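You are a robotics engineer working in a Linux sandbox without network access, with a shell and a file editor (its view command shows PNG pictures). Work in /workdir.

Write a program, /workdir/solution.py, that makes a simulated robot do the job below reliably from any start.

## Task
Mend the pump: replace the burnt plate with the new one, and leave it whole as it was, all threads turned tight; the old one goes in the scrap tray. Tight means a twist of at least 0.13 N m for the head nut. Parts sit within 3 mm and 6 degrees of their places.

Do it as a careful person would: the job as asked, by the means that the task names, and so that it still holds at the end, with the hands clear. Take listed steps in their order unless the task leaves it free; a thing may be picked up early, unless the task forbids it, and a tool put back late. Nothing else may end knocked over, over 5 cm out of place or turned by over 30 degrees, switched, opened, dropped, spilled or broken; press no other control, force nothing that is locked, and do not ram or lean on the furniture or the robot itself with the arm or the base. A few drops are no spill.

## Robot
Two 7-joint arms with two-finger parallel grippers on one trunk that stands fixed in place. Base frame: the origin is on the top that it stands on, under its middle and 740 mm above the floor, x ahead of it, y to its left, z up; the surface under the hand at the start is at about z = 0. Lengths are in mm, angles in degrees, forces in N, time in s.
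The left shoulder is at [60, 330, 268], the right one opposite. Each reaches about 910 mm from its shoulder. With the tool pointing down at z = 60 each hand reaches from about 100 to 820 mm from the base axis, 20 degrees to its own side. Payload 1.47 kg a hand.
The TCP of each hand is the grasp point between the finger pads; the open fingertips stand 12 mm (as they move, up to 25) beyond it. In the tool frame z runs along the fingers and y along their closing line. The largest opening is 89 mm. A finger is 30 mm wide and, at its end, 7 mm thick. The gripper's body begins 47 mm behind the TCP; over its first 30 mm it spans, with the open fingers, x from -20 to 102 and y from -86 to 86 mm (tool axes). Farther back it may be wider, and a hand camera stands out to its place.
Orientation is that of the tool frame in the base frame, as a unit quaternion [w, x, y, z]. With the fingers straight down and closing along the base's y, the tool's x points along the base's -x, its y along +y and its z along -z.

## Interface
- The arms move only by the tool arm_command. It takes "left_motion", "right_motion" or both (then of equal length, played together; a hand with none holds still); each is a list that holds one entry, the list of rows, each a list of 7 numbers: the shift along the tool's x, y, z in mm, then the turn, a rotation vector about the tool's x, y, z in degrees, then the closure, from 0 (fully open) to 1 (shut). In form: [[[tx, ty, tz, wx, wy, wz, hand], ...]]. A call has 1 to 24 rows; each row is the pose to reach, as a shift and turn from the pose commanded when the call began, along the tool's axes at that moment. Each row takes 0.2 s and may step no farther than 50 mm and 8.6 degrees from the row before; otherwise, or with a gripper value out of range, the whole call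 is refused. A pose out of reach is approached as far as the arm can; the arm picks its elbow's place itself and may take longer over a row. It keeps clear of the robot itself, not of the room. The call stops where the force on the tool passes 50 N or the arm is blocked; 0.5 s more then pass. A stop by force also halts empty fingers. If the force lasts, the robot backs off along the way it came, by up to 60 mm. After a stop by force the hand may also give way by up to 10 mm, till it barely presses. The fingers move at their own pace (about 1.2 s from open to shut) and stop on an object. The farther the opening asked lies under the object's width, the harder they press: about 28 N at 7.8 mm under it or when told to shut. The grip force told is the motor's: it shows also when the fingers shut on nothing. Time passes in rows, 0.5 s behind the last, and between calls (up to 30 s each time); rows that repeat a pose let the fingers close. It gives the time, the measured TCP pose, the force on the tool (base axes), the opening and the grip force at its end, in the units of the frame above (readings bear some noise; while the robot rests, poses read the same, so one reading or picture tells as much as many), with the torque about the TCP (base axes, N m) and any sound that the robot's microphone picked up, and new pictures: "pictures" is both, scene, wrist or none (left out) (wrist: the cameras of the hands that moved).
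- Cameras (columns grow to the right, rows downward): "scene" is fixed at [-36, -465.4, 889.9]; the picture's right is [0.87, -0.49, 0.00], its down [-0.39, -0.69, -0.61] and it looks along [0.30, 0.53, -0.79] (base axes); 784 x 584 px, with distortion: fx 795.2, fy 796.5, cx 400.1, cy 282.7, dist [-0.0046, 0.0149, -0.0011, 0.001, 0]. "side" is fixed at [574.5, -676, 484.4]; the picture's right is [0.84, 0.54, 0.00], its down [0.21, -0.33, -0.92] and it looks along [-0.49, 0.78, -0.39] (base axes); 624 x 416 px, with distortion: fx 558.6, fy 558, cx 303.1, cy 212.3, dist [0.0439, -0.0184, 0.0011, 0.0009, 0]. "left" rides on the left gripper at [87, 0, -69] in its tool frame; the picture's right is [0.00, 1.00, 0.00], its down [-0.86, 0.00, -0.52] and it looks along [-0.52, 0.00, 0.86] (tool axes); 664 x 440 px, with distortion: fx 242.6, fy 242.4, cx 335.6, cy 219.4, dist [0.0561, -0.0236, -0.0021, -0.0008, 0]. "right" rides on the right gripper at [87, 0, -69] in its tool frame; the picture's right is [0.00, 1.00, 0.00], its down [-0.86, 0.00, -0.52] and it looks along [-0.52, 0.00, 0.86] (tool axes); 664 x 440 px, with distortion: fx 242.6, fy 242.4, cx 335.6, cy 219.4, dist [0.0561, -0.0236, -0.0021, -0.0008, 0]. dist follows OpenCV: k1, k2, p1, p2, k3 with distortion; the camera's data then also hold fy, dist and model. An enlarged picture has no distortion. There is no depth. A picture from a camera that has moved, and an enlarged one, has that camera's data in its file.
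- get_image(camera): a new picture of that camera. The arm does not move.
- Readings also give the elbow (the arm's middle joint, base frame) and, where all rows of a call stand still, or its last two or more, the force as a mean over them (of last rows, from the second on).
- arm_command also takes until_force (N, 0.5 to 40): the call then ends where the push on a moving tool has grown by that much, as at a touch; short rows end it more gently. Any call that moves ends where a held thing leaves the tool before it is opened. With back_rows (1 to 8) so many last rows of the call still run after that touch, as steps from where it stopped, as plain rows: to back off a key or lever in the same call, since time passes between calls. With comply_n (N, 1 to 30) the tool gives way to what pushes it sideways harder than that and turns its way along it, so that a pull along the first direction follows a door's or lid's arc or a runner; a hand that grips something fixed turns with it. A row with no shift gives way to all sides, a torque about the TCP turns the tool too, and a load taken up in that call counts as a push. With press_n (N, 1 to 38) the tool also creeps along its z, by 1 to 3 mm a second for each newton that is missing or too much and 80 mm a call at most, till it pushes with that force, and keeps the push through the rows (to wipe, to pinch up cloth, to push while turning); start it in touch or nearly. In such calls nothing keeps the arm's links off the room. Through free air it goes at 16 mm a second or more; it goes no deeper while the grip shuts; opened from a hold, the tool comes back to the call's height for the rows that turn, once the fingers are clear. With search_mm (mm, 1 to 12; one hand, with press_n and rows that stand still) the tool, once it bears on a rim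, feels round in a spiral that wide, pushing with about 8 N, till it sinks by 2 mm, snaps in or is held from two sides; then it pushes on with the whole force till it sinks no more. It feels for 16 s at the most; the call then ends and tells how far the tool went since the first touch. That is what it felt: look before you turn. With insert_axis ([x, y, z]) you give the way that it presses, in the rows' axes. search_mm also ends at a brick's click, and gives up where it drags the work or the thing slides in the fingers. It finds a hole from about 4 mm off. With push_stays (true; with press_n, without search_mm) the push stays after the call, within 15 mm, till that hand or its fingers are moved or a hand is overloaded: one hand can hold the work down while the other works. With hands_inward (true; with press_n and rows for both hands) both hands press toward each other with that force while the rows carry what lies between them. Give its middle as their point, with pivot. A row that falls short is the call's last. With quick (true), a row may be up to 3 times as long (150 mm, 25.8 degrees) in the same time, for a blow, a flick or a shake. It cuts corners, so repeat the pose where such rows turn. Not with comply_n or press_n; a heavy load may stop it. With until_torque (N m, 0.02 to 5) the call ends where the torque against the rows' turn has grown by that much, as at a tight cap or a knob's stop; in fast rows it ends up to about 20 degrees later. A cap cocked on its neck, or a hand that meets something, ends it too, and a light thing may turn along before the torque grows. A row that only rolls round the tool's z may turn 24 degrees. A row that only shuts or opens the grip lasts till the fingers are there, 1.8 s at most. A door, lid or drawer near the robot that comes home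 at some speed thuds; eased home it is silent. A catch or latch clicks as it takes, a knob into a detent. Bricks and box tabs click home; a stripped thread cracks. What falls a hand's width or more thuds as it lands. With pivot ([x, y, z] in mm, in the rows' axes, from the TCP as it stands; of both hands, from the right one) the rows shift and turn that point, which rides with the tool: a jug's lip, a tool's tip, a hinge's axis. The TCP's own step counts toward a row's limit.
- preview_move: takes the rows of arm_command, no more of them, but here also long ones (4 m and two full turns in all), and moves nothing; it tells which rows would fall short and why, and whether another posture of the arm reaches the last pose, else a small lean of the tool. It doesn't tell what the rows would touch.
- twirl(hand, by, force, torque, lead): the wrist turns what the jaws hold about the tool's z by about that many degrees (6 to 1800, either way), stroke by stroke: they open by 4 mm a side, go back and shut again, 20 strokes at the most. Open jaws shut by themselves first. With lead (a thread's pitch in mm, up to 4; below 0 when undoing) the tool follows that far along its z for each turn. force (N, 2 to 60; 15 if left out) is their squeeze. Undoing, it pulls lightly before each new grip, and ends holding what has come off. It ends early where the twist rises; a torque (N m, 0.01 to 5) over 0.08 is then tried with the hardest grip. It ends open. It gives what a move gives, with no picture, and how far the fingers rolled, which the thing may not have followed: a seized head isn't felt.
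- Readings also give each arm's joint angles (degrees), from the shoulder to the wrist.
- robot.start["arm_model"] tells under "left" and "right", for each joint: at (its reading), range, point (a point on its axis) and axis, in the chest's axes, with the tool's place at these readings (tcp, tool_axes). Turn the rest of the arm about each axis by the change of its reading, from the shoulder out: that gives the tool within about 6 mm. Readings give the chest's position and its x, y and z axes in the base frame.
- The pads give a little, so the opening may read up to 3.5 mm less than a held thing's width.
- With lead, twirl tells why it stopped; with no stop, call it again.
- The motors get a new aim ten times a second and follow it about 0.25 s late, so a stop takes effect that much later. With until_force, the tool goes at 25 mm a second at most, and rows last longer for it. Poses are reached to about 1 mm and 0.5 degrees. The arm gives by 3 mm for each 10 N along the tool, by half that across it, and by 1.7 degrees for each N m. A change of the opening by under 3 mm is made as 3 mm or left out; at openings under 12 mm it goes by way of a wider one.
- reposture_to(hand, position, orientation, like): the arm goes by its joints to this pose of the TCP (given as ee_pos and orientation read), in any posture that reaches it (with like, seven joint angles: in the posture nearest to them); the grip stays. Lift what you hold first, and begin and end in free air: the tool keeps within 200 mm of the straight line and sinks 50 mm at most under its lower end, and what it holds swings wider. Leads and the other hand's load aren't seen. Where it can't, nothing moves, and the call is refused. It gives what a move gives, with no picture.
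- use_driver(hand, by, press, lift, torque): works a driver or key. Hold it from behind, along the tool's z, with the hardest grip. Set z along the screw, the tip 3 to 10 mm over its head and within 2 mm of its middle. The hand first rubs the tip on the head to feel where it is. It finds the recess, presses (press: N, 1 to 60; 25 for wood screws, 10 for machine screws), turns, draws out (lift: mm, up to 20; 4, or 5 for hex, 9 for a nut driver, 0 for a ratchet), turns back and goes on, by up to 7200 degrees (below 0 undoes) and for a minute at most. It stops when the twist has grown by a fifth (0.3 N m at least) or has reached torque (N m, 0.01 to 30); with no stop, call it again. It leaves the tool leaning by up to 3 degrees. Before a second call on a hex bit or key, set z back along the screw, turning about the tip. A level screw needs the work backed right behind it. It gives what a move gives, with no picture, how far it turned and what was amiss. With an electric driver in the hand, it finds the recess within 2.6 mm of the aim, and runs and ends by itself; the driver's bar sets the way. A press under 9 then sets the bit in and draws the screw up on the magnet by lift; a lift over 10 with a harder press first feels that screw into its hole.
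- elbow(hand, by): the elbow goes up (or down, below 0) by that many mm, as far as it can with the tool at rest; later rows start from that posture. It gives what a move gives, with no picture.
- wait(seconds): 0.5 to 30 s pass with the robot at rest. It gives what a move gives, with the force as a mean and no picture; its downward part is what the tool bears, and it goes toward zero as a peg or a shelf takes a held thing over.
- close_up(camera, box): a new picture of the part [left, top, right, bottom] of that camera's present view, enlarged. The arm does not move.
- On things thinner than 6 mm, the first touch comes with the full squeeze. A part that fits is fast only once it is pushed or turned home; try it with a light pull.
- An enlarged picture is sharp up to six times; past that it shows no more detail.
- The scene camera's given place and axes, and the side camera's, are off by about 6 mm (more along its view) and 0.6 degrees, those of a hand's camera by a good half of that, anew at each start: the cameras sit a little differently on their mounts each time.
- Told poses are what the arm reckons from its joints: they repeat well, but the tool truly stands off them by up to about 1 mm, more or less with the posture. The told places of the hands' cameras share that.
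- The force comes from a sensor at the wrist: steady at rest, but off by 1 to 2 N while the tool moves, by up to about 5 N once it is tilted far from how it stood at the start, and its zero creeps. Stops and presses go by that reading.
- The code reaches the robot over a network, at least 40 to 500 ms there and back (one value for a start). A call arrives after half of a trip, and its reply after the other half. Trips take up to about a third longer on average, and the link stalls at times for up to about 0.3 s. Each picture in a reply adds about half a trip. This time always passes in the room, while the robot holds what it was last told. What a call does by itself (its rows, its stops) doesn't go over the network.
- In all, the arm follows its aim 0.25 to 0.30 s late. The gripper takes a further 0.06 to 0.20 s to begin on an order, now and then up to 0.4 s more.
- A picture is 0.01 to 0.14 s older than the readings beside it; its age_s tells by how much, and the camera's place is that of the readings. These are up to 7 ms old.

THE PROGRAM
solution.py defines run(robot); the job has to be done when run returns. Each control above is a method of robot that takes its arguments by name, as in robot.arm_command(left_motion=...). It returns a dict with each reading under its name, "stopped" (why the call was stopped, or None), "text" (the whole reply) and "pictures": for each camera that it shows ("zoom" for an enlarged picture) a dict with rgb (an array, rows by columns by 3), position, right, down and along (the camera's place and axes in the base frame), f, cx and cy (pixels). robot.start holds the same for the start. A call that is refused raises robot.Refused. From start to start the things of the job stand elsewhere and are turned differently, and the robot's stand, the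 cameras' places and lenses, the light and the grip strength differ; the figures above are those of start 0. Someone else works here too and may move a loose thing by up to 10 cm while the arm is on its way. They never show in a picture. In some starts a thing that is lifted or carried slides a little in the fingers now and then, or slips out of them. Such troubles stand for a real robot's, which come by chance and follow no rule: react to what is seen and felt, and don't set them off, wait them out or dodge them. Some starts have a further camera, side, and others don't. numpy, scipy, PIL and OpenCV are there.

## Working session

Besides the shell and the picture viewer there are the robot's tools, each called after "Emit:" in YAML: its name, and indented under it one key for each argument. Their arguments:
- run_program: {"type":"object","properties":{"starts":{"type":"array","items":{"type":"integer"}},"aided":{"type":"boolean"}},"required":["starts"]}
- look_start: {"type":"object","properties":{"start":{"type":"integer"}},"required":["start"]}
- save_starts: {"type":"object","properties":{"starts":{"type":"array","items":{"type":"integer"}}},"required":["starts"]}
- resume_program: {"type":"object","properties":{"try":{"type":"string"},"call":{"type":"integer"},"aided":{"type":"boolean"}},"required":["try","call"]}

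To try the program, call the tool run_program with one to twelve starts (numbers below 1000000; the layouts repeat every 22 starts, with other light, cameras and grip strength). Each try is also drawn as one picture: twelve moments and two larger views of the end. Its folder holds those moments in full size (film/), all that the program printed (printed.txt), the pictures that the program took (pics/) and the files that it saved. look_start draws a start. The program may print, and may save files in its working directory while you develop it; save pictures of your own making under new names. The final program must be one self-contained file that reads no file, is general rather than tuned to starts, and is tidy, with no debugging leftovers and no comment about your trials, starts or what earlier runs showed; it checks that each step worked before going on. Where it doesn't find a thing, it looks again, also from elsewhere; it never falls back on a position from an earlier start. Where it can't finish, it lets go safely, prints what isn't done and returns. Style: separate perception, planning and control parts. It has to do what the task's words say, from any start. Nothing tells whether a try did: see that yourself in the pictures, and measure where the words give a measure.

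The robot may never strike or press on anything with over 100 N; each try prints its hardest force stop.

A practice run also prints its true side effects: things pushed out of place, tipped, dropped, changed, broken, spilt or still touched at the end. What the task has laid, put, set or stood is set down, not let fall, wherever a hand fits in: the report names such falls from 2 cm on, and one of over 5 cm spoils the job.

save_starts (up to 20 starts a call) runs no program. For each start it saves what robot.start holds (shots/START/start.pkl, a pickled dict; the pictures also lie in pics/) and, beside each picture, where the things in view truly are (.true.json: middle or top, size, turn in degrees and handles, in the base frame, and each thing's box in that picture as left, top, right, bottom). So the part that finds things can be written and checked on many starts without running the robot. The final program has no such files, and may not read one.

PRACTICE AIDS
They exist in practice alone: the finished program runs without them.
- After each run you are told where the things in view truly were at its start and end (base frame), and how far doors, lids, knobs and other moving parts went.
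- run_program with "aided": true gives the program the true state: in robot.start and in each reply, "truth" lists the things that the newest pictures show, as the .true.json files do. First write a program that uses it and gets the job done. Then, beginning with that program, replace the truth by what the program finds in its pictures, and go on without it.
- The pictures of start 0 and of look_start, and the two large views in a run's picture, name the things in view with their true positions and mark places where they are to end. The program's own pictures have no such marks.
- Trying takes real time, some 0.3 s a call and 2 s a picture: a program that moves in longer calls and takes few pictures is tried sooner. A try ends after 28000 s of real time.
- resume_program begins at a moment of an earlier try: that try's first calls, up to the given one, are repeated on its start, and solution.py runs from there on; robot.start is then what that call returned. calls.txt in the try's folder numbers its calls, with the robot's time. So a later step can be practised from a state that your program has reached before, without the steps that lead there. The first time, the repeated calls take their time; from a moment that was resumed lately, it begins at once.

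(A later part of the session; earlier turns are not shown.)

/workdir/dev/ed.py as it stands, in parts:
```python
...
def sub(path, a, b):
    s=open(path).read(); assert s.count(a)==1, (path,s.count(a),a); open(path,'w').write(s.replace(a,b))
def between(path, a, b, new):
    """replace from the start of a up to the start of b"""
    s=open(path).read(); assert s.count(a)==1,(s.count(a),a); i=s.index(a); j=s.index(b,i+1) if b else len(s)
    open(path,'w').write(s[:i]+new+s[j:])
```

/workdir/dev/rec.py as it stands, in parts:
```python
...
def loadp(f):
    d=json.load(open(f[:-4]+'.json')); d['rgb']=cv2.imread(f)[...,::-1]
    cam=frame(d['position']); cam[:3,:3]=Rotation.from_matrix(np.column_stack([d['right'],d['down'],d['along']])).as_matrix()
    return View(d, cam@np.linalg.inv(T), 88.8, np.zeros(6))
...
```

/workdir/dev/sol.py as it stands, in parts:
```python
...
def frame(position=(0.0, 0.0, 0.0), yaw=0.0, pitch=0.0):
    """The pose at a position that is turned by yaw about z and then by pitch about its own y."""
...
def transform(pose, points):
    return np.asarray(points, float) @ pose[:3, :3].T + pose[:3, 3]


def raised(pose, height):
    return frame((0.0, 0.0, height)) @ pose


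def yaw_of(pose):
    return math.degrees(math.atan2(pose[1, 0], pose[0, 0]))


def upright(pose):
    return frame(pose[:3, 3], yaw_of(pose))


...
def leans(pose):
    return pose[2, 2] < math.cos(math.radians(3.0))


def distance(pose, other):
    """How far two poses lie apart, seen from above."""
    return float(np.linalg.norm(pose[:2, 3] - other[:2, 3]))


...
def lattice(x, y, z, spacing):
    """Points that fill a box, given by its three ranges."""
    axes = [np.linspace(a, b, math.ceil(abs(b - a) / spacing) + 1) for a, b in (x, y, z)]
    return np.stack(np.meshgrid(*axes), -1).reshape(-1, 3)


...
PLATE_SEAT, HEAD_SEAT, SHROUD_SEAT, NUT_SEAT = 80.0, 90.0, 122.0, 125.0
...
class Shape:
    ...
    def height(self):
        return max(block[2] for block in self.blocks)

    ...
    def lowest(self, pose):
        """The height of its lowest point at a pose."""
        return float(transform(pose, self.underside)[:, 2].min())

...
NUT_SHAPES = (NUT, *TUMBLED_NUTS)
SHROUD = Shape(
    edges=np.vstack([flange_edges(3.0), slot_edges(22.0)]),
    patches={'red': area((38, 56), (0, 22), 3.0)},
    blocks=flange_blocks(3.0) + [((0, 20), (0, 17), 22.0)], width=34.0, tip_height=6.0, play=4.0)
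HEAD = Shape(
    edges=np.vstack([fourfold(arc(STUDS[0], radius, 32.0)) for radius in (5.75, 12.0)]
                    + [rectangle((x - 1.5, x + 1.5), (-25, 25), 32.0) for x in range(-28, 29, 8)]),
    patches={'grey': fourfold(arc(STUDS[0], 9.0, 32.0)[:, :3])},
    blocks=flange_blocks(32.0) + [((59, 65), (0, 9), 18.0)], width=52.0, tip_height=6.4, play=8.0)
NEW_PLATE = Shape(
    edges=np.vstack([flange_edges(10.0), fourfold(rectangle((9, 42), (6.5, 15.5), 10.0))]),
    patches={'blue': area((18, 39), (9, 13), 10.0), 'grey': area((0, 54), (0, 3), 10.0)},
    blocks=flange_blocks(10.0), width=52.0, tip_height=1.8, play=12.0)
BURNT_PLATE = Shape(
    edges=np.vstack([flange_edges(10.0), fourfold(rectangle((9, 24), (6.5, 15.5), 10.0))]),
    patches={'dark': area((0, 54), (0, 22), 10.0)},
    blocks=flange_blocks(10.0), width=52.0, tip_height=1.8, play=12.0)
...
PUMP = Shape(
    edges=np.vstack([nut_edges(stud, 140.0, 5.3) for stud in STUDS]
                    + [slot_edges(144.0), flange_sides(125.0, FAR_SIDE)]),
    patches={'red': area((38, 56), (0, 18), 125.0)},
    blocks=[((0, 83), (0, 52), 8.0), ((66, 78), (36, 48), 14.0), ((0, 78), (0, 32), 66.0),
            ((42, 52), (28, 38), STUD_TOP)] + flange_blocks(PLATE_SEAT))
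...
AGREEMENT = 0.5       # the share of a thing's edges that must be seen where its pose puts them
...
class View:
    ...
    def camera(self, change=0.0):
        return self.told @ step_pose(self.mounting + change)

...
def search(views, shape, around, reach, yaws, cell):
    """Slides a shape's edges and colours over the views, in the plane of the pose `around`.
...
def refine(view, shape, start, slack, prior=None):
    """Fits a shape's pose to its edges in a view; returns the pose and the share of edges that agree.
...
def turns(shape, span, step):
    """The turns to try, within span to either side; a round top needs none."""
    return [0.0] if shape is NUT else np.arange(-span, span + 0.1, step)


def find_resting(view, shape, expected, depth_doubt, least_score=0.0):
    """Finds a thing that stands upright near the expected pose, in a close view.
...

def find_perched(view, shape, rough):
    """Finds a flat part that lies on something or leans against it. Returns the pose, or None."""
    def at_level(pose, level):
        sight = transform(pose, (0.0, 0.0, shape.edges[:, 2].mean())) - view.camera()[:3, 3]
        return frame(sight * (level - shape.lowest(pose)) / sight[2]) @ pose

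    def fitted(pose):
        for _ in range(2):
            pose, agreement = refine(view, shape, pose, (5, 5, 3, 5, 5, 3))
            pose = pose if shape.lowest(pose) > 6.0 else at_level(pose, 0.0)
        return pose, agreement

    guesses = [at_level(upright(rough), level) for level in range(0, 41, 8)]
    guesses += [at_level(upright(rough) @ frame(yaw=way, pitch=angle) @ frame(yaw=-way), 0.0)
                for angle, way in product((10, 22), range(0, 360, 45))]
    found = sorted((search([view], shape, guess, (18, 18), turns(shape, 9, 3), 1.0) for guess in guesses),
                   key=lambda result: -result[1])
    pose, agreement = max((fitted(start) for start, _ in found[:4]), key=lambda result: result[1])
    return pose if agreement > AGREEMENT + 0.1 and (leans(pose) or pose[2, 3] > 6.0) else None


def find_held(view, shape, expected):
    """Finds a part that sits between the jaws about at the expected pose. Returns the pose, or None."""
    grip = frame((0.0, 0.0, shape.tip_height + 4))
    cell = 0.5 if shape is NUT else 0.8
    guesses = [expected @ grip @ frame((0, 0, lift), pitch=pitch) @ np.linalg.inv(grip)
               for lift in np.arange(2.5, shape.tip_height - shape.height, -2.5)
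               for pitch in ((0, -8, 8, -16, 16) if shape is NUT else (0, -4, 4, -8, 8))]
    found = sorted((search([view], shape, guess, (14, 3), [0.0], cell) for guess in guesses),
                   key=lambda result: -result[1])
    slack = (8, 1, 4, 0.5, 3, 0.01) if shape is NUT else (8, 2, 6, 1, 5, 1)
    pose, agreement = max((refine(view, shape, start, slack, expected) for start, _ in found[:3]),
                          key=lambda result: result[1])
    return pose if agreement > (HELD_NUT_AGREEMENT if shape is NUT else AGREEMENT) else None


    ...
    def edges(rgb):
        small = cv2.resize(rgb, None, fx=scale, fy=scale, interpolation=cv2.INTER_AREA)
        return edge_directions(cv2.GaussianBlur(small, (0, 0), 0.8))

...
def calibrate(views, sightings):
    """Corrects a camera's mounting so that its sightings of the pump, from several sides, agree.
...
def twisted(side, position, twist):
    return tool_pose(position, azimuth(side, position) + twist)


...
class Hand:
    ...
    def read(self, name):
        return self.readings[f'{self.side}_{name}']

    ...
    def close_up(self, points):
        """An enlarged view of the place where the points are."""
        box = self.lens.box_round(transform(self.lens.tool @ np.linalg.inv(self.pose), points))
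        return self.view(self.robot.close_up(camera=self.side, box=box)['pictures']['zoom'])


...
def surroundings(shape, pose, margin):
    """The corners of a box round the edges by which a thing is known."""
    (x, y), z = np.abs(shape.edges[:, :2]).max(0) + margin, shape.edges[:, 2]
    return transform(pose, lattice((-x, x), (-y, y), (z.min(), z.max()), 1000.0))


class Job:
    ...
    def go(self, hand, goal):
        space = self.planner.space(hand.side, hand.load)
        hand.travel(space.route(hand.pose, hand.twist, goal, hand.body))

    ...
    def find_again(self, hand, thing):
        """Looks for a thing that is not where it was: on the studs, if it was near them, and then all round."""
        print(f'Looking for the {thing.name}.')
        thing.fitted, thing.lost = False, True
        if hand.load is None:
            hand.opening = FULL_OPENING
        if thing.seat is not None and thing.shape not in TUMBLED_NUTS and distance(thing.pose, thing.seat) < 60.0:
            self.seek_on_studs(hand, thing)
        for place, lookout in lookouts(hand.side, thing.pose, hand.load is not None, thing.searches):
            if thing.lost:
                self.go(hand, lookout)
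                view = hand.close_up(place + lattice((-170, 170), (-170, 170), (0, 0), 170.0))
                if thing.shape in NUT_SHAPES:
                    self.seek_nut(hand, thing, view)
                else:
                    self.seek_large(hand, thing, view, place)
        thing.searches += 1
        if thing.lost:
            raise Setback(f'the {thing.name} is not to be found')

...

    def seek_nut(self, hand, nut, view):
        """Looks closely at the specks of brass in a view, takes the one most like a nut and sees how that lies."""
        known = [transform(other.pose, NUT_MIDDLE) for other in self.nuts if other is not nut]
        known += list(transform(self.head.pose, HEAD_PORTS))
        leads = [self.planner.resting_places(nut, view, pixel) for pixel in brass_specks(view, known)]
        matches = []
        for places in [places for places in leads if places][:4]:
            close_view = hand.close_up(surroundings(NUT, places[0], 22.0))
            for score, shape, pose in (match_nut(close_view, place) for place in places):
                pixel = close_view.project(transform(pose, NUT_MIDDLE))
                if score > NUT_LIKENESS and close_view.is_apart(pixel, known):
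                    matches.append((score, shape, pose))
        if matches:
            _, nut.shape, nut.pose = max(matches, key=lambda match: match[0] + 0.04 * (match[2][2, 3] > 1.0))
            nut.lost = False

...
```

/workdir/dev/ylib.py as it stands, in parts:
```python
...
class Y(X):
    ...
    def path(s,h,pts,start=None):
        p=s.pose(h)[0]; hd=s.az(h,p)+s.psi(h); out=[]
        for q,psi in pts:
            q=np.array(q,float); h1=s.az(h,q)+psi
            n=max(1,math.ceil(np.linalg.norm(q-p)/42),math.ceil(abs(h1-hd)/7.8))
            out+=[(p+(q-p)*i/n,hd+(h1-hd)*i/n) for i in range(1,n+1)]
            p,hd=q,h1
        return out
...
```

```bash
cd /workdir && sed -n '418,440p' runs/054_start217/calls.txt | tr '\n' ';'; echo; ls runs/054_start217/pics | grep png | sort -n | awk -F_ '$1>470 && $1<580' | tr '\n' ' '; fs=$(ls runs/054_start217/pics | grep png | sort -n | awk -F_ '$1>470 && $1<580 {print "runs/054_start217/pics/"$0}' | head -20); python3 tools/mont.py dev/m.png 5 330 $fs; sed -n '/^def lookouts/,/^$/p' src/3_planning.py; sed -n '/    def grasp/,/    def drag/p' src/3_planning.py; grep -n "^PLATE_SEAT\|^STUD_TOP\|^STUDS\|^HEAD_SEAT\|^LIKENESS\|^AGREEMENT" src/*.py
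```

```text
418 967.8 s arm_command;419 973.1 s arm_command;420 974.9 s arm_command;421 980.2 s arm_command;422 981.4 s elbow;423 981.8 s close_up;424 983.4 s preview_move;425 986.7 s arm_command;426 990.8 s arm_command;427 992.1 s elbow;428 992.6 s close_up;429 996.7 s arm_command;430 998.0 s elbow;431 998.6 s close_up;432 999.4 s close_up;433 1001.5 s close_up;434 1005.8 s arm_command;435 1007.1 s elbow;436 1007.5 s close_up;437 1008.4 s close_up;438 1010.5 s close_up;439 1015.9 s arm_command;440 1017.3 s elbow;
477_zoom.png 482_zoom.png 485_zoom.png 486_zoom.png 487_zoom.png 490_zoom.png 491_zoom.png 492_zoom.png 498_zoom.png 499_zoom.png 500_zoom.png 504_zoom.png 507_zoom.png 510_zoom.png 515_zoom.png 516_zoom.png 517_zoom.png 522_zoom.png 528_zoom.png 533_zoom.png 538_zoom.png 543_zoom.png 550_zoom.png 558_zoom.png 565_zoom.png 572_zoom.png 578_zoom.png def lookouts(side, pose, loaded, number):
    """Places on the top round a pose, each with the tool's pose for a look at it; a load is kept out of the view.

    def grasp(self, part, goal):
        """The cost of taking a part up for a goal, and the side and grip. No goal means to set it aside."""
        best = cheapest([])
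        source = self.site_of(part)
        relay = goal and RELAY_COST + self.fresh_cost(part, goal)
        for side in source.sides:
            at_source, at_goal = self.rater(side, part, source), goal and self.rater(side, part, goal)
            for grip, cost in grips(part.shape):
                if cost >= best[0]:
                    break
                cost += at_source(grip)[0] + OTHER_HAND_COST * (side != self.main_side)
                if goal and cost < best[0]:
                    cost += min(at_goal(grip)[0], relay)
                best = cheapest([best, (cost, (side, grip))])
        return best

    def onward_grips(self, part, goal):
        """The best grips that bring a part to a goal, as cost, side and grip."""
        options = []
        for side in goal.sides:
            rate = self.rater(side, part, goal)
            options += [(cost + rate(grip)[0] + OTHER_HAND_COST * (side != self.main_side), side, grip)
                        for grip, cost in grips(part.shape)]
        return sorted((option for option in options if math.isfinite(option[0])), key=lambda option: option[0])[:12]

    def fresh_cost(self, part, goal):
        return min((option[0] for option in self.onward_grips(part, goal)), default=math.inf)

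    def placing(self, side, part, grip, goal):
        """The pose at the goal to which a held part is best brought without a new grip, or None."""
        cost, pose = self.rater(side, part, goal)(grip)
        return pose if cost < RELAY_COST + self.fresh_cost(part, goal) else None

    def onward_rater(self, part, goal):
        """A function that gives the cost of taking a part on to a goal from a pose on the top."""
        spaces = {side: self.space(side, part) for side in BASES}
        onward = self.onward_grips(part, goal) if goal else []
        if onward:
            onward += [(onward[0][0] + RELAY_COST, self.main_side, grip) for grip, _ in grips(part.shape)[:4]]
        return lambda pose: min((cost + spaces[side].cost(part.shape, pose, grip) for cost, side, grip in onward),
                                default=0.0)

    def crossing_costs(self, part, spots):
        """For each spot, what it costs that a large part would be carried over another between there and the pump."""
        costs = np.zeros(len(spots))
        here = spots[:, :2] - self.pump.pose[:2, 3]
        for thing in self.things:
            if thing is not part and not thing.fitted and not {thing.shape, part.shape} <= set(NUT_SHAPES):
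                there = thing.pose[:2, 3] - self.pump.pose[:2, 3]
                farther = np.maximum(np.linalg.norm(here, axis=1), np.linalg.norm(there))
                aside = np.abs(here @ [there[1], -there[0]]) / farther
                costs += (here @ there > 0) * np.maximum(110.0 - aside, 0.0) / 40
        return costs

    def parking(self, side, part, grip, goal):
        """A free spot for a held part: near the pump, not far to go, ahead of the robot, handy for the next step."""
        space, onward = self.space(side, part), self.onward_rater(part, goal)
        spots = lattice((-300, 300), (-420, 420), (0, 0), 15.0) + self.pump.pose[:3, 3]
        costs = np.abs(np.linalg.norm(spots - self.pump.pose[:3, 3], axis=1) - 180.0) / 70
        costs += np.linalg.norm(spots[:, :2] - part.pose[:2, 3], axis=1) / 120
        costs += np.maximum(160 - spots[:, 0], 0) / 10 + self.crossing_costs(part, spots)
        options = []
        for yaw in range(0, 360, 30):
            gaps = space.gap(spots[:, None] + transform(frame(yaw=yaw), part.shape.underside))
            totals = costs + (np.maximum(35 - gaps, 0) / 8) ** 2
            options += [(cost, spot, yaw) for cost, spot in zip(totals[gaps > 15], spots[gaps > 15])]
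        best = cheapest([])
        for cost, spot, yaw in sorted(options, key=lambda option: option[0]):
            if cost >= best[0]:
                break
            pose = frame(spot, yaw)
            cost += space.cost(part.shape, pose, grip)
            if cost < best[0]:
                best = cheapest([best, (cost + onward(pose), pose)])
        return best[1]

    def drag_paths(self, part, goal, space):
src/1_models.py:90:STUDS = np.array([(47.0, 33.0), (-47.0, -33.0), (47.0, -33.0), (-47.0, 33.0)])    # in crosswise order
src/1_models.py:91:STUD_TOP = 136.5
src/1_models.py:93:PLATE_SEAT, HEAD_SEAT, SHROUD_SEAT, NUT_SEAT = 80.0, 90.0, 122.0, 125.0
src/2_perception.py:7:LIKENESS = 0.12       # the least score of a search that counts as a find
src/2_perception.py:9:AGREEMENT = 0.5       # the share of a thing's edges that must be seen where its pose puts them
```

View /workdir/dev/m.png

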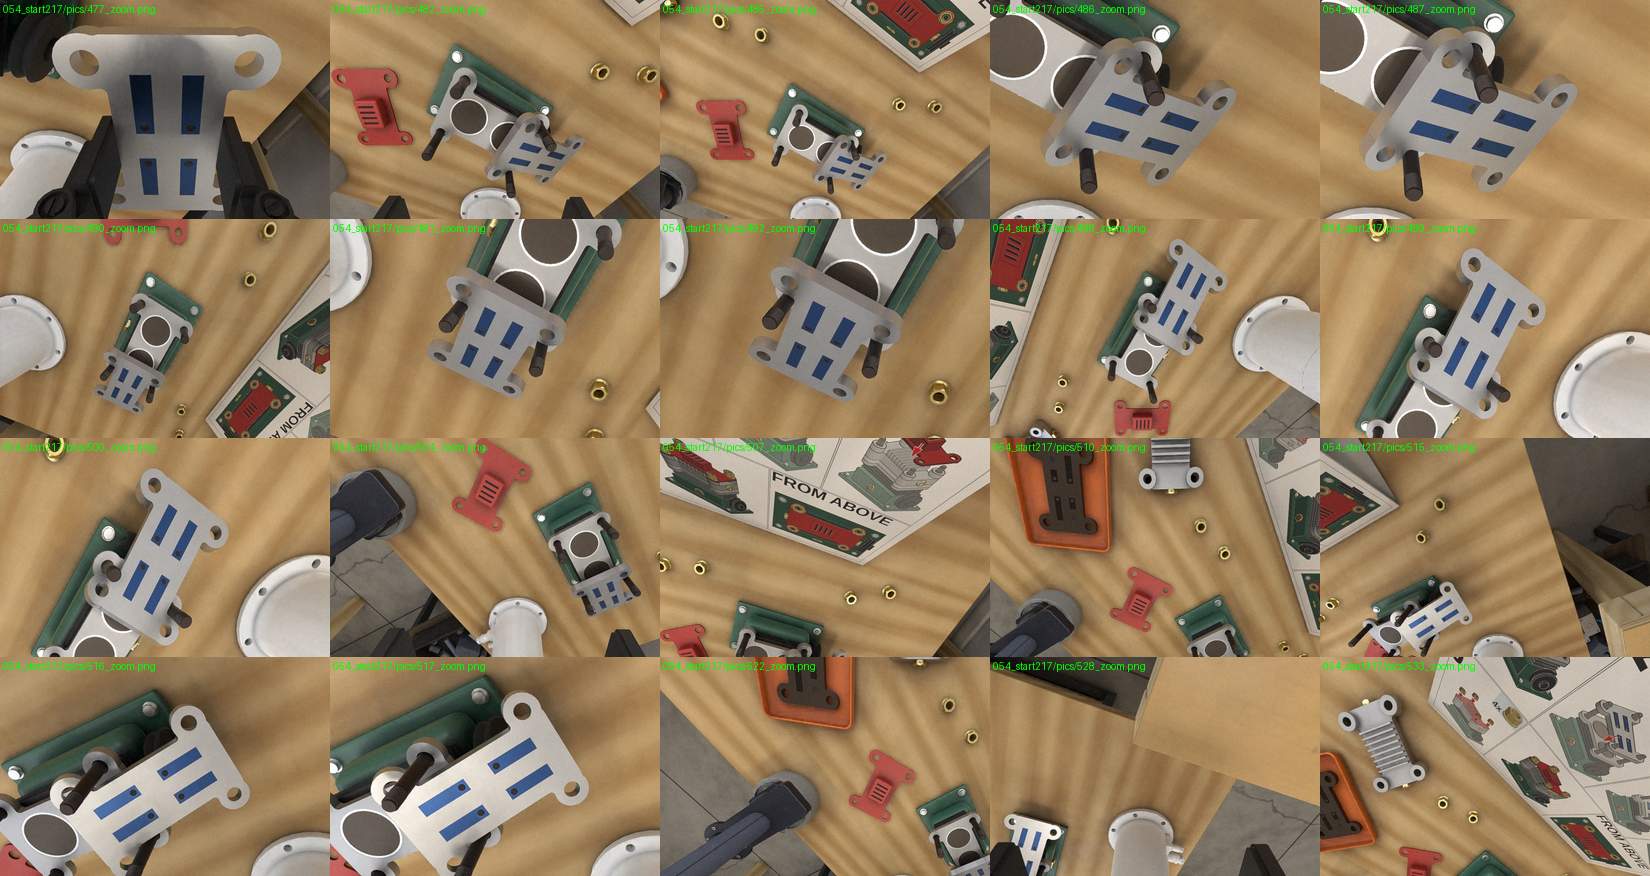

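```bash
cd /workdir && sed -n '/    def sight/,/    def find_again/p' src/5_job.py | head -60; sed -n '/    def go_over/,/^$/p' src/5_job.py; sed -n '/    def lift/,/    def hold_over/p' src/5_job.py; sed -n '/    def fail_at/,/^$/p' src/5_job.py
```

```text
    def sight(self, hand, shape, expected):
        """The pose of a thing that should rest near the expected one, as seen from here; or None."""
        view = hand.close_up(surroundings(shape, expected, 22.0))
        if shape in TUMBLED_NUTS:
            score, seen_shape, pose = match_nut(view, expected)
            return pose if score > NUT_LIKENESS and seen_shape is shape else None
        if leans(expected):
            return find_perched(view, shape, expected)
        pose = find_resting(view, shape, expected, 0.0 if hand.calibrated else 21.0)
        if pose is not None and not hand.calibrated:
            calibrate_depth(view, pose, expected[2, 3])
            pose, hand.calibrated = find_resting(view, shape, expected, 0.0), True
        return None if pose is None else settle(view, shape, pose, expected[2, 3])

    def find_again(self, hand, thing):
    def go_over(self, hand, part, shape, pose, grip):
        """Takes the hand to its place over a grip, provided that the arm can go on down to that grip."""
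        space = self.planner.space(hand.side, part)
        route = space.route(hand.pose, hand.twist, space.hover(shape, pose, grip), hand.body)
        hand.check_reach(route[::-4][::-1] + [pose @ grip])
        hand.travel(route)

    def lift(self, hand, part, grip):
        start = hand.pose
        height = self.planner.space(hand.side, part).hover(part.shape, part.pose, grip)[2, 3]
        above = raised(start, height - start[2, 3])
        hand.load, hand.grip, was_fitted = part, grip, part.fitted
        part.fitted = part.cramped = False
        if not hand.ease_to(above, 18.0) and hand.holds(part.shape):
            hand.creep_to(start)
            self.release(hand, part.pose)
            part.fitted = was_fitted
            hand.follow([above])
            self.fail_at(hand, start, 'it did not come up freely')
        hand.raise_elbow()

    def drag(self, part, press, path):
        """Slides a part over the top with the fingertips pressed on it, and sees where it has got to."""
        hand = self.call_up()
        if not self.line_up(hand, part, for_pressing(part.shape), press):
            return
        above, tool = hand.pose, part.pose @ press
        if hand.ease_to(raised(tool, 5.0)):
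            hand.creep_to(raised(tool, -4.0))
        if hand.pose[2, 3] > tool[2, 3] + 18.0:
            hand.follow([above])
            self.fail_at(hand, tool, 'the hand met something on its way down')
        start = hand.pose
        hand.play([step_between(start, frame(pose[:3, 3] - path[0][:3, 3]) @ start) for pose in path],
                  press_n=5.0 if part.shape in NUT_SHAPES else 10.0)
        part.pose = frame((*(hand.pose - start)[:2, 3], 0.0)) @ path[0]
        hand.play([step_between(hand.pose, raised(hand.pose, 20.0))])
        hand.rise_to(above)
        if not self.confirm(hand, part) or distance(part.pose, path[0]) < 15.0:
            self.fail_at(hand, tool, 'it did not slide as planned')

    def put(self, hand, part, aim):
        """Brings a held part to its aim, or else sets it down for a better grip; tells which it was."""
        seen, goal = self.check_grip(hand), self.site(part, aim)
        pose = self.planner.placing(hand.side, part, hand.grip, goal) if seen and goal else None
        if pose is None:
            pose = self.planner.parking(hand.side, part, hand.grip, goal)
            if pose is None:
                raise Setback('there is no room to set it down')
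            self.set_down(hand, part, pose, 0.0 if seen else 10.0 + 0.45 * part.shape.radius)
            return False
        if part.shape in TUMBLED_NUTS:
            self.tip_over(hand, part, pose)
            return False
        if aim == TO_TRAY:
            return self.put_in_tray(hand, part, pose)
        return self.screw_on(hand, part) if part.shape is NUT else self.fit(hand, part, pose)

    def hold_over(self, hand, part, pose, has_touched=False):
    def fail_at(self, hand, tool, reason):
        self.planner.failures[hand.side].append(tool)
        raise Setback(reason)
```

```bash
cd /workdir && sed -n '/    def gap/,/    def sidesteps/p' src/3_planning.py | head -75; sed -n '/    def space/,/    def grasp/p' src/3_planning.py; sed -n '/^def grips/,/^$/p' src/3_planning.py; grep -n "leans(" src/*.py; sed -n '/^def leans/,/^$/p;/    def lowest/,/^$/p' src/1_models.py; sed -n '/^def thing_heights/,/^$/p' src/2_perception.py; cat dev/rec.py
```

```text
    def gap(self, points):
        """How far the points, along their last axis but one, stay aside of whatever is as high as they."""
        levels = np.clip((points[..., 2] - 4) // GAP_LEVEL, 0, len(self.gaps) - 1).astype(int)
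        return self.gaps[(levels, *map_cells(points))].min(-1)

    def lift_needed(self, points):
        """How far the points have to rise to pass over all that is under them."""
        return max(0.0, float(np.max(self.cover[map_cells(points)] + 20.0 - points[:, 2])))

    def just_clears(self, points):
        """Whether points that are too near something for the map to tell do in fact keep off it."""
        return (np.all(points[:, 2] > self.fixtures[map_cells(points)])
                and np.all(points[:, 2] > thing_heights(self.things, 1.5, points) + 1.0))

    def strain(self, tool, body):
        """The cost of a pose for the arm's reach and for the closeness of the body's points to anything."""
        points = transform(tool, body)
        gap = self.gap(points)
        if gap > MAP_CELL:
            return reach_cost(self.side, tool) + (max(0.0, 30.0 - gap) / 10) ** 2
        return reach_cost(self.side, tool) + TIGHT_PLACE_COST if self.just_clears(points) else math.inf

    def mishaps(self, tool):
        """The cost of the tries that have gone wrong near this pose; those with the same attitude weigh most."""
        return sum(FAILURE_COST * (1.0 if np.abs(tool - failed)[:3, :3].max() < 0.15 else 0.3)
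                   for failed in self.failures if distance(tool, failed) < 40.0)

    def hover(self, shape, pose, grip):
        """The pose over a grip from which the part is seen whole and to which it is lifted clear."""
        points = np.vstack([transform(pose, shape.underside), transform(pose @ grip, gripper_points(shape.opening))])
        return raised(pose @ grip, max(55.0, 1.45 * shape.radius, self.lift_needed(points)))

    def cost(self, shape, pose, grip):
        """Of taking up or setting down a part at a pose with a grip."""
        tool = pose @ grip
        twist = abs(twist_of(self.side, tool))
        if twist > MOST_TWIST or math.isinf(reach_cost(self.side, tool)):
            return math.inf
        cost = (twist / 100) ** 2 + self.strain(tool, gripper_points(shape.opening)) + self.mishaps(tool)
        return cost if math.isinf(cost) else cost + reach_cost(self.side, self.hover(shape, pose, grip)) / 2

    def route(self, start, twist, goal, body):
        """Poses that lead the body over all things and round the robot to goal."""
        turn = twist_of(self.side, goal) - twist
        options = []
        for track in ways(self.side, start[:3, 3], goal[:3, 3]):
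            outline = np.array([track(share) for share in np.linspace(0.0, 1.0, 21)])
            if np.abs(np.diff([azimuth(self.side, point) for point in outline])).max() > 90.0:
                continue
            length = np.linalg.norm(np.diff(outline[:, :2], axis=0), axis=1).sum()
            poses = [tool_pose(track(share), azimuth(self.side, track(share)) + twist + share * turn,
                               pitch_of(start) + share * (pitch_of(goal) - pitch_of(start)))
                     for share in np.linspace(0.0, 1.0, math.ceil(max(length / 20, abs(turn) / 7, 1)) + 1)]
            needed = np.array([pose[2, 3] + self.lift_needed(transform(pose, body)) for pose in poses])
            needed[1:-1] = np.max([needed[:-2], needed[1:-1], needed[2:]], 0)
            heights = np.minimum(np.maximum.accumulate(needed), np.maximum.accumulate(needed[::-1])[::-1])
            poses = [raised(pose, height - pose[2, 3]) for pose, height in zip(poses, heights)]
            strain = sum(min(self.strain(pose, body), 40.0) for pose in poses)
            options.append((length / 60 + heights.max() / 100 + strain / 4, poses))
        return cheapest(options)[1] + [goal]

    def sidesteps(self, start, goal, body):
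    def space(self, side, without=None, hosts=(), floor=0.0):
        return Space(side, self.clutter, self.others(without), hosts, floor, self.failures[side],
                     without is not None and without.cramped)

    def level_under(self, thing, pose):
        """The height at which a thing would rest at a place."""
        return float(np.median(thing_heights(self.others(thing), 0.0, transform(pose, thing.shape.underside))))

    def resting_places(self, nut, view, pixel):
        """Where a nut that is seen at a pixel may rest: on the top, or on a thing that the line of sight meets."""
        heights, places = thing_heights(self.others(nut), -4.0), []
        for level in np.unique(heights):
            point = view.point_at(pixel, level + 8.0)
            if level in (0.0, heights[map_cells(point)]) and self.clutter[map_cells(point)] == 0:
                places.append(frame((*point[:2], level), azimuth(self.main_side, point)))
        return places

    def choose_main_side(self):
        """Gives the work on the pump to the arm that is the more at ease over all four nuts."""
        def worst(side):
            space = Space(side, np.zeros_like(self.clutter), [])
            return max(min(space.cost(NUT, self.pump.pose @ frame((*stud, NUT_SEAT)), grip_on(NUT, yaw))
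                           for yaw in range(0, 360, 30)) for stud in STUDS)
        self.main_side = min(BASES, key=worst)

    def nut_grip(self, nut):
        """The grip for turning a nut on its stud. Near its own base the arm has room only if the hand leans out."""
        return grip_on(NUT, pitch=12.0 * (math.dist(nut.seat[:2, 3], BASES[self.main_side]) < 190.0))

    def on_nut(self, nut, twist):
        """The tool's pose for gripping a nut on its stud with a twist."""
        position = nut.pose[:3, 3] if nut.fitted else nut.seat[:3, 3]
        return frame(position, azimuth(self.main_side, position) + twist) @ self.nut_grip(nut)

    def pump_site(self, part, poses):
        pitch, play = (pitch_of(self.nut_grip(part)), 3.0) if part.shape is NUT else (0.0, 13.0)
        return Site([(pose, 0.0) for pose in poses], [thing for thing in self.things if thing.fitted],
                    (self.main_side,), lambda grip: abs(pitch_of(grip) - pitch) < play)

    def site_of(self, part):
        if part.fitted:
            return self.pump_site(part, [part.pose])
        return Site([(part.pose, 0.0)], floor=part.shape.lowest(part.pose))

    def seat_site(self, part):
        """A nut goes on in any turn and a plate either way round; the rest goes back as it was."""
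        yaws = range(0, 360, 30) if part.shape is NUT else (0, 180) if part.shape is NEW_PLATE else (0,)
        return self.pump_site(part, [part.seat @ frame(yaw=yaw) for yaw in yaws])

    def tray_site(self, part, tray):
        poses = []
        for x, y, yaw, flip in product((0, 12, -12), (0, 10, -10), (0, 12, -12, 90), (0, 180)):
            pose = frame((x, y, TRAY_FLOOR), yaw + flip)
            margin = np.min(TRAY_INSIDE - np.abs(transform(pose, part.shape.underside)[:, :2]))
            if margin > 5.0:
                poses.append((tray.pose @ pose, max(0.0, 18.0 - margin) / 5))
        return Site(poses, [tray])

    def tipping_site(self, nut):
        """Free spots on which a tumbled nut is let down so tilted that it falls on to a full quarter turn."""
        grip, spots = tipping_grip(nut.shape), lattice((200, 400), (-640, 640), (0, 0), 40.0)
        tipped = grip_on(nut.shape, pitch=TIPPING_PITCH) @ np.linalg.inv(grip)
        gaps = self.space(self.main_side, nut).gap(spots[:, None])
        costs = np.linalg.norm(spots - self.pump.pose[:3, 3], axis=1) / 150 + np.maximum(90.0 - gaps, 0.0) / 10
        return Site([(frame(spots[index], yaw) @ tipped, costs[index] - costs.min())
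                     for index, yaw in product(np.argsort(costs)[:12], range(0, 360, 30))],
                    admits=lambda other: np.allclose(other, grip))

    def rater(self, side, part, site):
        """A function that gives, for a grip, the lowest cost at a site and the part's pose for it."""
        space = self.space(side, part, site.hosts, site.floor)
        return lambda grip: cheapest((extra + space.cost(part.shape, pose, grip), pose) for pose, extra
                                     in (site.poses if side in site.sides and site.admits(grip) else ()))

    def grasp(self, part, goal):
def grips(shape):
    """The ways to grip a part for lifting, each with its cost, the cheapest first."""
    pitches = (0, 6, -6, 12, -12, 20, -20, 30, -30)
    offsets = [share * shape.play for share in (-1.0, -0.5, 0.0, 0.5, 1.0)]
    options = [(grip_on(shape, yaw, pitch, offset), abs(pitch) / 4 + abs(offset) / 5)
               for yaw, pitch, offset in product(np.arange(0.0, 360.0, shape.period), pitches, offsets)]
    if shape in NUT_SHAPES:
        options = [(grip, cost + nut_grip_cost(shape, grip)) for grip, cost in options]
    if shape in TUMBLED_NUTS:
        options.append((tipping_grip(shape), 2.0))
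    return sorted((option for option in options if math.isfinite(option[1])), key=lambda option: option[1])

src/1_models.py:67:def leans(pose):
src/2_perception.py:290:    return pose if agreement > AGREEMENT + 0.1 and (leans(pose) or pose[2, 3] > 6.0) else None
src/3_planning.py:461:            cost = DRAG_COST + path_cost + press_cost + pushing + TIGHT_PLACE_COST * leans(part.pose)
src/5_job.py:192:        if leans(expected):
def leans(pose):
    return pose[2, 2] < math.cos(math.radians(3.0))

    def lowest(self, pose):
        """The height of its lowest point at a pose."""
        return float(transform(pose, self.underside)[:, 2].min())

def thing_heights(things, margin, points=MAP_POINTS):
    """How high the things, taken wider by a margin, stand at the points."""
    heights = np.zeros(points.shape[:-1], np.float32)
    for thing in things:
        local = np.abs(transform(np.linalg.inv(upright(thing.pose)), points))
        for x, y, height in thing.shape.blocks:
            inside = np.all([(local[..., axis] <= high + margin) & (local[..., axis] >= (low and low - margin))
                             for axis, (low, high) in enumerate((x, y))], 0)
            heights[inside] = np.maximum(heights[inside], thing.pose[2, 3] + height)
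    return heights

import json, glob, os, numpy as np, cv2, time
from sol import *
import sol
np.set_printoptions(precision=1, suppress=True, linewidth=200)
T=frame((87,0,-69)); T[:3,:3]=np.column_stack([[0,1,0],[-0.856,0,-0.517],[-0.517,0,0.856]])
def loadp(f):
    d=json.load(open(f[:-4]+'.json')); d['rgb']=cv2.imread(f)[...,::-1]
    cam=frame(d['position']); cam[:3,:3]=Rotation.from_matrix(np.column_stack([d['right'],d['down'],d['along']])).as_matrix()
    return View(d, cam@np.linalg.inv(T), 88.8, np.zeros(6))
def planner(run, pump, plate, tray):
    V={s:[loadp(f) for f in sorted(glob.glob(f'../runs/{run}/pics/*_{s}.png')) if '000_' not in f] for s in BASES}
    P=Planner(); pump=Thing('pump',PUMP,frame((*pump,0),-90),fitted=True); P.pump=pump
    plate=Thing('new',NEW_PLATE,frame((*plate[:2],0),plate[2])); tray=Thing('tray',TRAY,frame((*tray[:2],0),tray[2]))
    P.things=[pump,plate,tray]; P.choose_main_side(); P.clutter=clutter_heights(V.values(),P.things)
    def fitted(n,s,p): seat=pump.pose@frame(p); return Thing(n,s,seat,seat,True)
    nuts=[fitted(f'n{i}',NUT,(*s,NUT_SEAT)) for i,s in enumerate(STUDS)]
    sh,hd,bp=fitted('shroud',SHROUD,(0,0,SHROUD_SEAT)),fitted('head',HEAD,(0,0,HEAD_SEAT)),fitted('burnt',BURNT_PLATE,(0,0,PLATE_SEAT))
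    plate.seat=bp.seat; P.things+=[*nuts,sh,hd,bp]
    return P,dict(nuts=nuts,shroud=sh,head=hd,burnt=bp,plate=plate,tray=tray)
def draw(P):
    s=P.space(P.main_side); im=np.dstack([255-np.minimum(s.fixtures,280)*0.8]*3); th=thing_heights(P.things,0.0)
    im[th>0]=(60,60,230); im[th>20]=(200,60,60)
    return cv2.resize(np.uint8(im[::-1,::-1]),None,fx=2,fy=2,interpolation=cv2.INTER_NEAREST)
```

```bash
cd /workdir && sed -n '/    def drag_paths/,$p' src/3_planning.py; sed -n '/^def lookouts/,/^def /p' src/3_planning.py | head -24; sed -n '/^PUMP = /,/^[A-Z_]* = /p' src/1_models.py | head -14; sed -n '/    def insist/,/    def ease_arm/p' src/5_job.py; cat dev/ed.py
```

```text
    def drag_paths(self, part, goal, space):
        """Slightly curved ways along which a part may slide over the top, each with its cost; the cheapest first."""
        onward, start, options = self.onward_rater(part, goal), laid_flat(part.pose), []
        for length, direction in product((50, 80, 110, 140, 180, 220), range(0, 360, 15)):
            shares, turn = np.linspace(0.0, 1.0, length // 10 + 1), frame(yaw=direction)
            cost = length / 80 + onward(frame(transform(turn, (length, 0.0, 0.0))) @ start)
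            for bow in (0.0, 0.07, -0.07, 0.15, -0.15):
                shifts = transform(turn, length * np.c_[shares, bow * np.sin(np.pi * shares), 0 * shares])
                gaps = space.gap(shifts[:, None, None] + transform(start, part.shape.underside)[:, None])
                crowding = np.maximum(9.0 - gaps, 0.0).sum(1) / 10
                options.append((cost + 3 * abs(bow) + crowding.max() - crowding[0] + crowding[-1],
                                [frame(shift) @ start for shift in shifts]))
        return sorted(options, key=lambda option: option[0])

    def drag(self, part, goal):
        """The cost of dragging a part out of a tight place on the top, and the press on it and the part's path."""
        best = cheapest([])
        if part.shape.lowest(part.pose) > 1.0:
            return best
        space, shape = self.space(self.main_side, part), for_pressing(part.shape)
        options = sorted(((cost + space.cost(shape, part.pose, press) + transform(part.pose, (*bore, 0.0))[2] / 4,
                           bore, press) for cost, bore, press in presses(part.shape)),
                         key=lambda option: option[0])[:30]
        for (path_cost, path), (press_cost, bore, press) in product(self.drag_paths(part, goal, space), options):
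            way = np.linalg.solve(path[0], path[-1])[:2, 3]
            pushing = 1.0 - way @ bore / np.linalg.norm(way) / np.linalg.norm(STUDS[0])
            cost = DRAG_COST + path_cost + press_cost + pushing + TIGHT_PLACE_COST * leans(part.pose)
            if cost < best[0] and abs(twist_of(self.main_side, path[-1] @ press)) < MOST_TWIST:
                strain = max(space.strain(pose @ press, gripper_points(shape.opening)) for pose in path[1:])
                best = cheapest([best, (cost + strain / 2, (press, path))])
        return best

    def sweep(self, nut):
        """The range of twist through which the hand is to turn a nut on its stud."""
        space = self.space(self.main_side, nut, self.pump_site(nut, []).hosts)
        most = 60 if pitch_of(self.nut_grip(nut)) else 120
        tools = {twist: self.on_nut(nut, twist) for twist in range(-most, most + 1, 10)}
        costs = {twist: min(space.strain(tool, gripper_points(NUT.opening)), 1000.0) + space.mishaps(tool)
                 for twist, tool in tools.items()}
        return cheapest((max(costs[twist] for twist in range(low, low + span + 1, 10))
                         + abs(low + span / 2) / 50 - span / 30, (low, low + span))
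                        for span in (240, 180, 120, 60) for low in range(-most, most + 1 - span, 10))[1]
def lookouts(side, pose, loaded, number):
    """Places on the top round a pose, each with the tool's pose for a look at it; a load is kept out of the view.

    The search's number decides from which side the first look is taken.
    """
    for shift in sorted(product((0, -160, 170), (0, 200, -200, 420, -420)), key=np.linalg.norm):
        place = np.r_[pose[:2, 3] + shift, 0.0]
        for twist in (0.0,) if any(shift) else np.roll((0.0, 90.0, -90.0), number):
            lookout = twisted(side, (*within_reach(side, place, 260.0, 520.0), 330.0), twist)
            yield place, lookout @ frame((-90.0 * loaded, 0.0, 0.0))


def reach_cost(side, tool):
PUMP = Shape(
    edges=np.vstack([nut_edges(stud, 140.0, 5.3) for stud in STUDS]
                    + [slot_edges(144.0), flange_sides(125.0, FAR_SIDE)]),
    patches={'red': area((38, 56), (0, 18), 125.0)},
    blocks=[((0, 83), (0, 52), 8.0), ((66, 78), (36, 48), 14.0), ((0, 78), (0, 32), 66.0),
            ((42, 52), (28, 38), STUD_TOP)] + flange_blocks(PLATE_SEAT))

NUT_FLANGE = np.vstack([circle(10.5, 0.0), circle(10.5, 1.6)])
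    def insist(self, step, *arguments):
        """Repeats a step till it says that it is done."""
        for _ in range(TRIES):
            try:
                self.free_hands()
                if step(*arguments):
                    return
            except (Setback, self.robot.Refused) as setback:
                print(f'While {self.stage}: {setback}.')
        raise Setback('it did not work after several tries')

    def free_hands(self):
        """Clears up after a setback: notes a lost load, lets go of what is not carried, and eases a stuck arm."""
        for hand in self.hands.values():
            if hand.load and not hand.holds(hand.load.shape):
                hand.load.pose = laid_flat(hand.load_pose)
                hand.load.lost, hand.load = True, None
            elif not hand.load and hand.read('width') > hand.opening + 5.0:
                hand.set_opening(min(hand.read('width') + 11.0, FULL_OPENING))
            if hand.wrist_is_flipped:
                self.unflip_wrist(hand)
            if hand.stuck_at is not None:
                self.ease_arm(hand)

    def ease_arm(self, hand):
C='/workdir/src/4_control.py'; J='/workdir/src/5_job.py'; P='/workdir/src/3_planning.py'; M='/workdir/src/1_models.py'; V='/workdir/src/2_perception.py'
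def sub(path, a, b):
    s=open(path).read(); assert s.count(a)==1, (path,s.count(a),a); open(path,'w').write(s.replace(a,b))
def between(path, a, b, new):
    """replace from the start of a up to the start of b"""
    s=open(path).read(); assert s.count(a)==1,(s.count(a),a); i=s.index(a); j=s.index(b,i+1) if b else len(s)
    open(path,'w').write(s[:i]+new+s[j:])
```

```bash
cd /workdir/dev && cat > e_.py <<'E'
from ed import *
between(V, 'def find_perched(', 'def find_held(', '''def at_level(view, shape, pose, level):
    """Slides a pose along the line of sight till the shape's lowest point is at a height."""
    sight = transform(pose, (0.0, 0.0, shape.edges[:, 2].mean())) - view.camera()[:3, 3]
    return frame(sight * (level - shape.lowest(pose)) / sight[2]) @ pose


def slanted(pose, angles):
    """An upright pose, tipped by each of the angles to all sides."""
    return [upright(pose) @ frame(yaw=way, pitch=angle) @ frame(yaw=-way)
            for angle, way in product(angles, range(0, 360, 45))]


def fit_freely(view, shape, guesses):
    """The pose, of any height and slant, to which the best of the guesses leads; None if it fits badly."""
    def fitted(pose):
        for _ in range(2):
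            pose, agreement = refine(view, shape, pose, (5, 5, 3, 5, 5, 3))
            pose = pose if shape.lowest(pose) > 6.0 else at_level(view, shape, pose, 0.0)
        return pose, agreement

    found = sorted((search([view], shape, guess, (18, 18), turns(shape, 9, 3), 1.0) for guess in guesses),
                   key=lambda result: -result[1])
    pose, agreement = max((fitted(start) for start, _ in found[:4]), key=lambda result: result[1], default=(None, 0))
    return pose if agreement > AGREEMENT + 0.1 else None


def find_perched(view, shape, rough):
    """Finds a flat part that lies on something low or leans against it. Returns the pose, or None."""
    guesses = [at_level(view, shape, upright(rough), level) for level in range(0, 41, 8)]
    guesses += [at_level(view, shape, pose, 0.0) for pose in slanted(rough, (10, 22))]
    pose = fit_freely(view, shape, guesses)
    return pose if pose is not None and (leans(pose) or pose[2, 3] > 6.0) else None


def find_lodged(view, shape, rough, pump):
    """Finds a flat part that has lodged on the pump, at any height and slant. Returns the pose, or None."""
    guesses = [rough] + [at_level(view, shape, pose, level) for level in range(15, 140, 12)
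                         for pose in (upright(rough), *slanted(rough, (14, 28)))]
    pose = fit_freely(view, shape, [guess for guess in guesses if math.dist(guess[:2, 3], pump[:2, 3]) < 130.0])
    return pose if pose is not None and shape.lowest(pose) > 6.0 else None


''')
sub(J, '''        if leans(expected):
            return find_perched(view, shape, expected)
''', '''        if leans(expected):
            pose = find_perched(view, shape, expected)
            return find_lodged(view, shape, expected, self.pump.pose) if pose is None else pose
''')
sub(J, '''        """Looks for a thing that is not where it was: on the studs, if it was near them, and then all round."""
''', '''        """Looks for a thing that is not where it was: on the studs, if it was near them, all round, on the pump."""
''')
sub(J, '''        thing.searches += 1
''', '''        if thing.lost and thing.seat is not None and thing.shape not in NUT_SHAPES:
            self.seek_on_pump(hand, thing)
        thing.searches += 1
''')
sub(J, '''    def seek_nut(self, hand, nut, view):
''', '''    def seek_on_pump(self, hand, part):
        """Looks whether a large part has lodged on the pump. Each search takes this look from another side."""
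        shape, middle = part.shape, raised(self.pump.pose, PLATE_SEAT)
        self.go(hand, twisted(hand.side, (*middle[:2, 3], 290.0), (0.0, 70.0, -70.0)[part.searches % 3]))
        view = hand.close_up(transform(middle, lattice((-150, 150), (-150, 150), (0, 0), 150.0)))
        rough, _ = max((search([view], shape, raised(middle, lift), (120, 120), turns(shape, 90, 5), 2.0)
                        for lift in (-30.0, 0.0, 30.0, 55.0)), key=lambda result: result[1])
        pose = find_lodged(hand.close_up(surroundings(shape, rough, 30.0)), shape, rough, self.pump.pose)
        if pose is not None:
            part.pose, part.lost = pose, False

    def seek_nut(self, hand, nut, view):
''')
E
python3 e_.py && cd .. && cat src/[0-9]*.py > dev/sol.py && cd dev && sed -n '/^def distance/,/^$/p;/^def upright/,/^$/p;/^def laid_flat/,/^$/p' sol.py && cat > t_lodged.py <<'E'
from rec import *
run='054_start217'
mount=np.zeros(6)
views=[loadp(f) for f in sorted(glob.glob(f'../runs/{run}/pics/*_zoom.png'), key=lambda f:int(os.path.basename(f).split('_')[0]))[:3]]
for v in views: v.mounting=mount
pump=calibrate(views,[find_resting(v,PUMP,frame((250,-220,0),-90),21.0) for v in views]); print(pump[:3,3],mount)
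middle=raised(pump,PLATE_SEAT)
def L(n):
    v=loadp(f'../runs/{run}/pics/{n}_zoom.png'); v.mounting=mount; return v
for wide,close in ((482,486),(485,486),(490,491),(498,499),(515,516)):
    v=L(wide); t=time.time()
    rough,s=max((search([v],NEW_PLATE,raised(middle,l),(120,120),turns(NEW_PLATE,90,5),2.0) for l in (-30,0,30,55)),key=lambda r:r[1])
    t1=time.time(); p=find_lodged(L(close),NEW_PLATE,rough,pump)
    print(wide,rough[:3,3],round(yaw_of(rough)),round(s,2),'->',None if p is None else (transform(p,(0,0,5)),round(yaw_of(p)),round(math.degrees(math.acos(p[2,2])),1),round(NEW_PLATE.lowest(p))),round(t1-t,1),round(time.time()-t1,1))
E
python3 t_lodged.py
```

```text
def upright(pose):
    return frame(pose[:3, 3], yaw_of(pose))

def laid_flat(pose):
    return frame((*pose[:2, 3], 0.0), yaw_of(pose))

def distance(pose, other):
    """How far two poses lie apart, seen from above."""
    return float(np.linalg.norm(pose[:2, 3] - other[:2, 3]))

[ 250.4 -220.2    0. ] [ 3.4 -1.2  5.9  0.  -0.1 -0.2]
482 [ 236.2 -302.2   50. ] -70 0.22 -> None 0.6 10.5
485 [ 238.2 -302.2   50. ] -75 0.27 -> None 0.5 10.2
490 [ 248.2 -294.2   50. ] -90 0.16 -> (array([ 248.7, -291.7,   79.4]), -90, 25.9, 49) 0.6 10.6
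498 [ 242.2 -292.2   50. ] -85 0.41 -> (array([ 247.7, -291.9,   79.6]), -90, 26.0, 49) 0.6 10.6
515 [ 252.2 -302.2   80. ] -85 0.36 -> (array([ 248.2, -292.5,   79.3]), -90, 26.0, 49) 0.5 9.8
```

```bash
cd /workdir/dev && cat > e_.py <<'E'
from ed import *
between(V, 'def find_lodged(', 'def find_held(', '''def spot_lodged(view, shape, middle):
    """The rough pose in which a flat part is most likely to lie round the pump's middle, level or not."""
    planes = [raised(plane, lift) for plane in (middle, *slanted(middle, (22,))) for lift in (-20.0, 15.0, 50.0)]
    return max((search([view], shape, plane, (120, 120), turns(shape, 90, 6), 2.0) for plane in planes),
               key=lambda result: result[1])[0]


def find_lodged(view, shape, rough, pump):
    """Finds a flat part that has lodged on the pump, at any height and slant. Returns the pose, or None."""
    guesses = [rough] + [at_level(view, shape, pose, level) for level in range(15, 140, 12)
                         for pose in (upright(rough), *slanted(rough, (14, 28)))]
    pose = fit_freely(view, shape, [guess for guess in guesses if distance(guess, pump) < 130.0])
    return pose if pose is not None and shape.lowest(pose) > 6.0 else None


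''')
sub(J, '''        rough, _ = max((search([view], shape, raised(middle, lift), (120, 120), turns(shape, 90, 5), 2.0)
                        for lift in (-30.0, 0.0, 30.0, 55.0)), key=lambda result: result[1])
''', '''        rough = spot_lodged(view, shape, middle)
''')
E
python3 e_.py && cd .. && cat src/[0-9]*.py > dev/sol.py && cd dev && python3 - <<'E'
s=open('t_lodged.py').read()
s=s.replace("rough,s=max((search([v],NEW_PLATE,raised(middle,l),(120,120),turns(NEW_PLATE,90,5),2.0) for l in (-30,0,30,55)),key=lambda r:r[1])","rough,s=spot_lodged(v,NEW_PLATE,middle),0")
s+='''
print('false finds: other shapes in the same views')
for name,shape in (('head',HEAD),('shroud',SHROUD),('burnt',BURNT_PLATE)):
  for wide in (482,490,498):
    v=L(wide); t=time.time(); rough=spot_lodged(v,shape,middle); p=find_lodged(v,shape,rough,pump)
    print(name,wide,rough[:3,3],None if p is None else (p[:3,3],round(yaw_of(p))),round(time.time()-t,1))
'''
open('t_lodged.py','w').write(s)
E
python3 t_lodged.py
```

```text
[ 250.4 -220.2    0. ] [ 3.4 -1.2  5.9  0.  -0.1 -0.2]
482 [ 244.2 -296.2   64.3] -90 0 -> (array([ 248.4, -292. ,   79.8]), -90, 25.8, 50) 3.1 10.5
485 [ 244.2 -294.4   65. ] -90 0 -> (array([ 248.5, -291.9,   79.9]), -90, 25.8, 50) 3.3 10.9
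490 [ 248.2 -294.4   65. ] -90 0 -> (array([ 248.7, -291.7,   79.5]), -90, 25.9, 49) 3.3 10.6
498 [ 246.2 -290.7   66.5] -90 0 -> (array([ 247.7, -291.9,   79.6]), -90, 26.0, 49) 3.2 10.5
515 [ 246.2 -286.9   68. ] -90 0 -> (array([ 248.2, -292.5,   79.2]), -90, 26.0, 49) 3.2 10.3
false finds: other shapes in the same views
head 482 [ 238.3 -264.7   77. ] None 10.5
head 490 [ 180.3 -268.2   75.5] None 10.5
head 498 [ 162.2 -296.    29.3] None 10.4
shroud 482 [ 202.5 -102.1   75.5] None 13.9
shroud 490 [ 370.4 -218.6  130. ] None 10.1
shroud 498 [ 171.2 -101.5   48.9] None 13.5
burnt 482 [ 283.8 -210.3   46.5] None 10.2
burnt 490 [ 250.5 -190.2   60. ] None 10.4
burnt 498 [ 280.  -228.3   72. ] None 10.3
```

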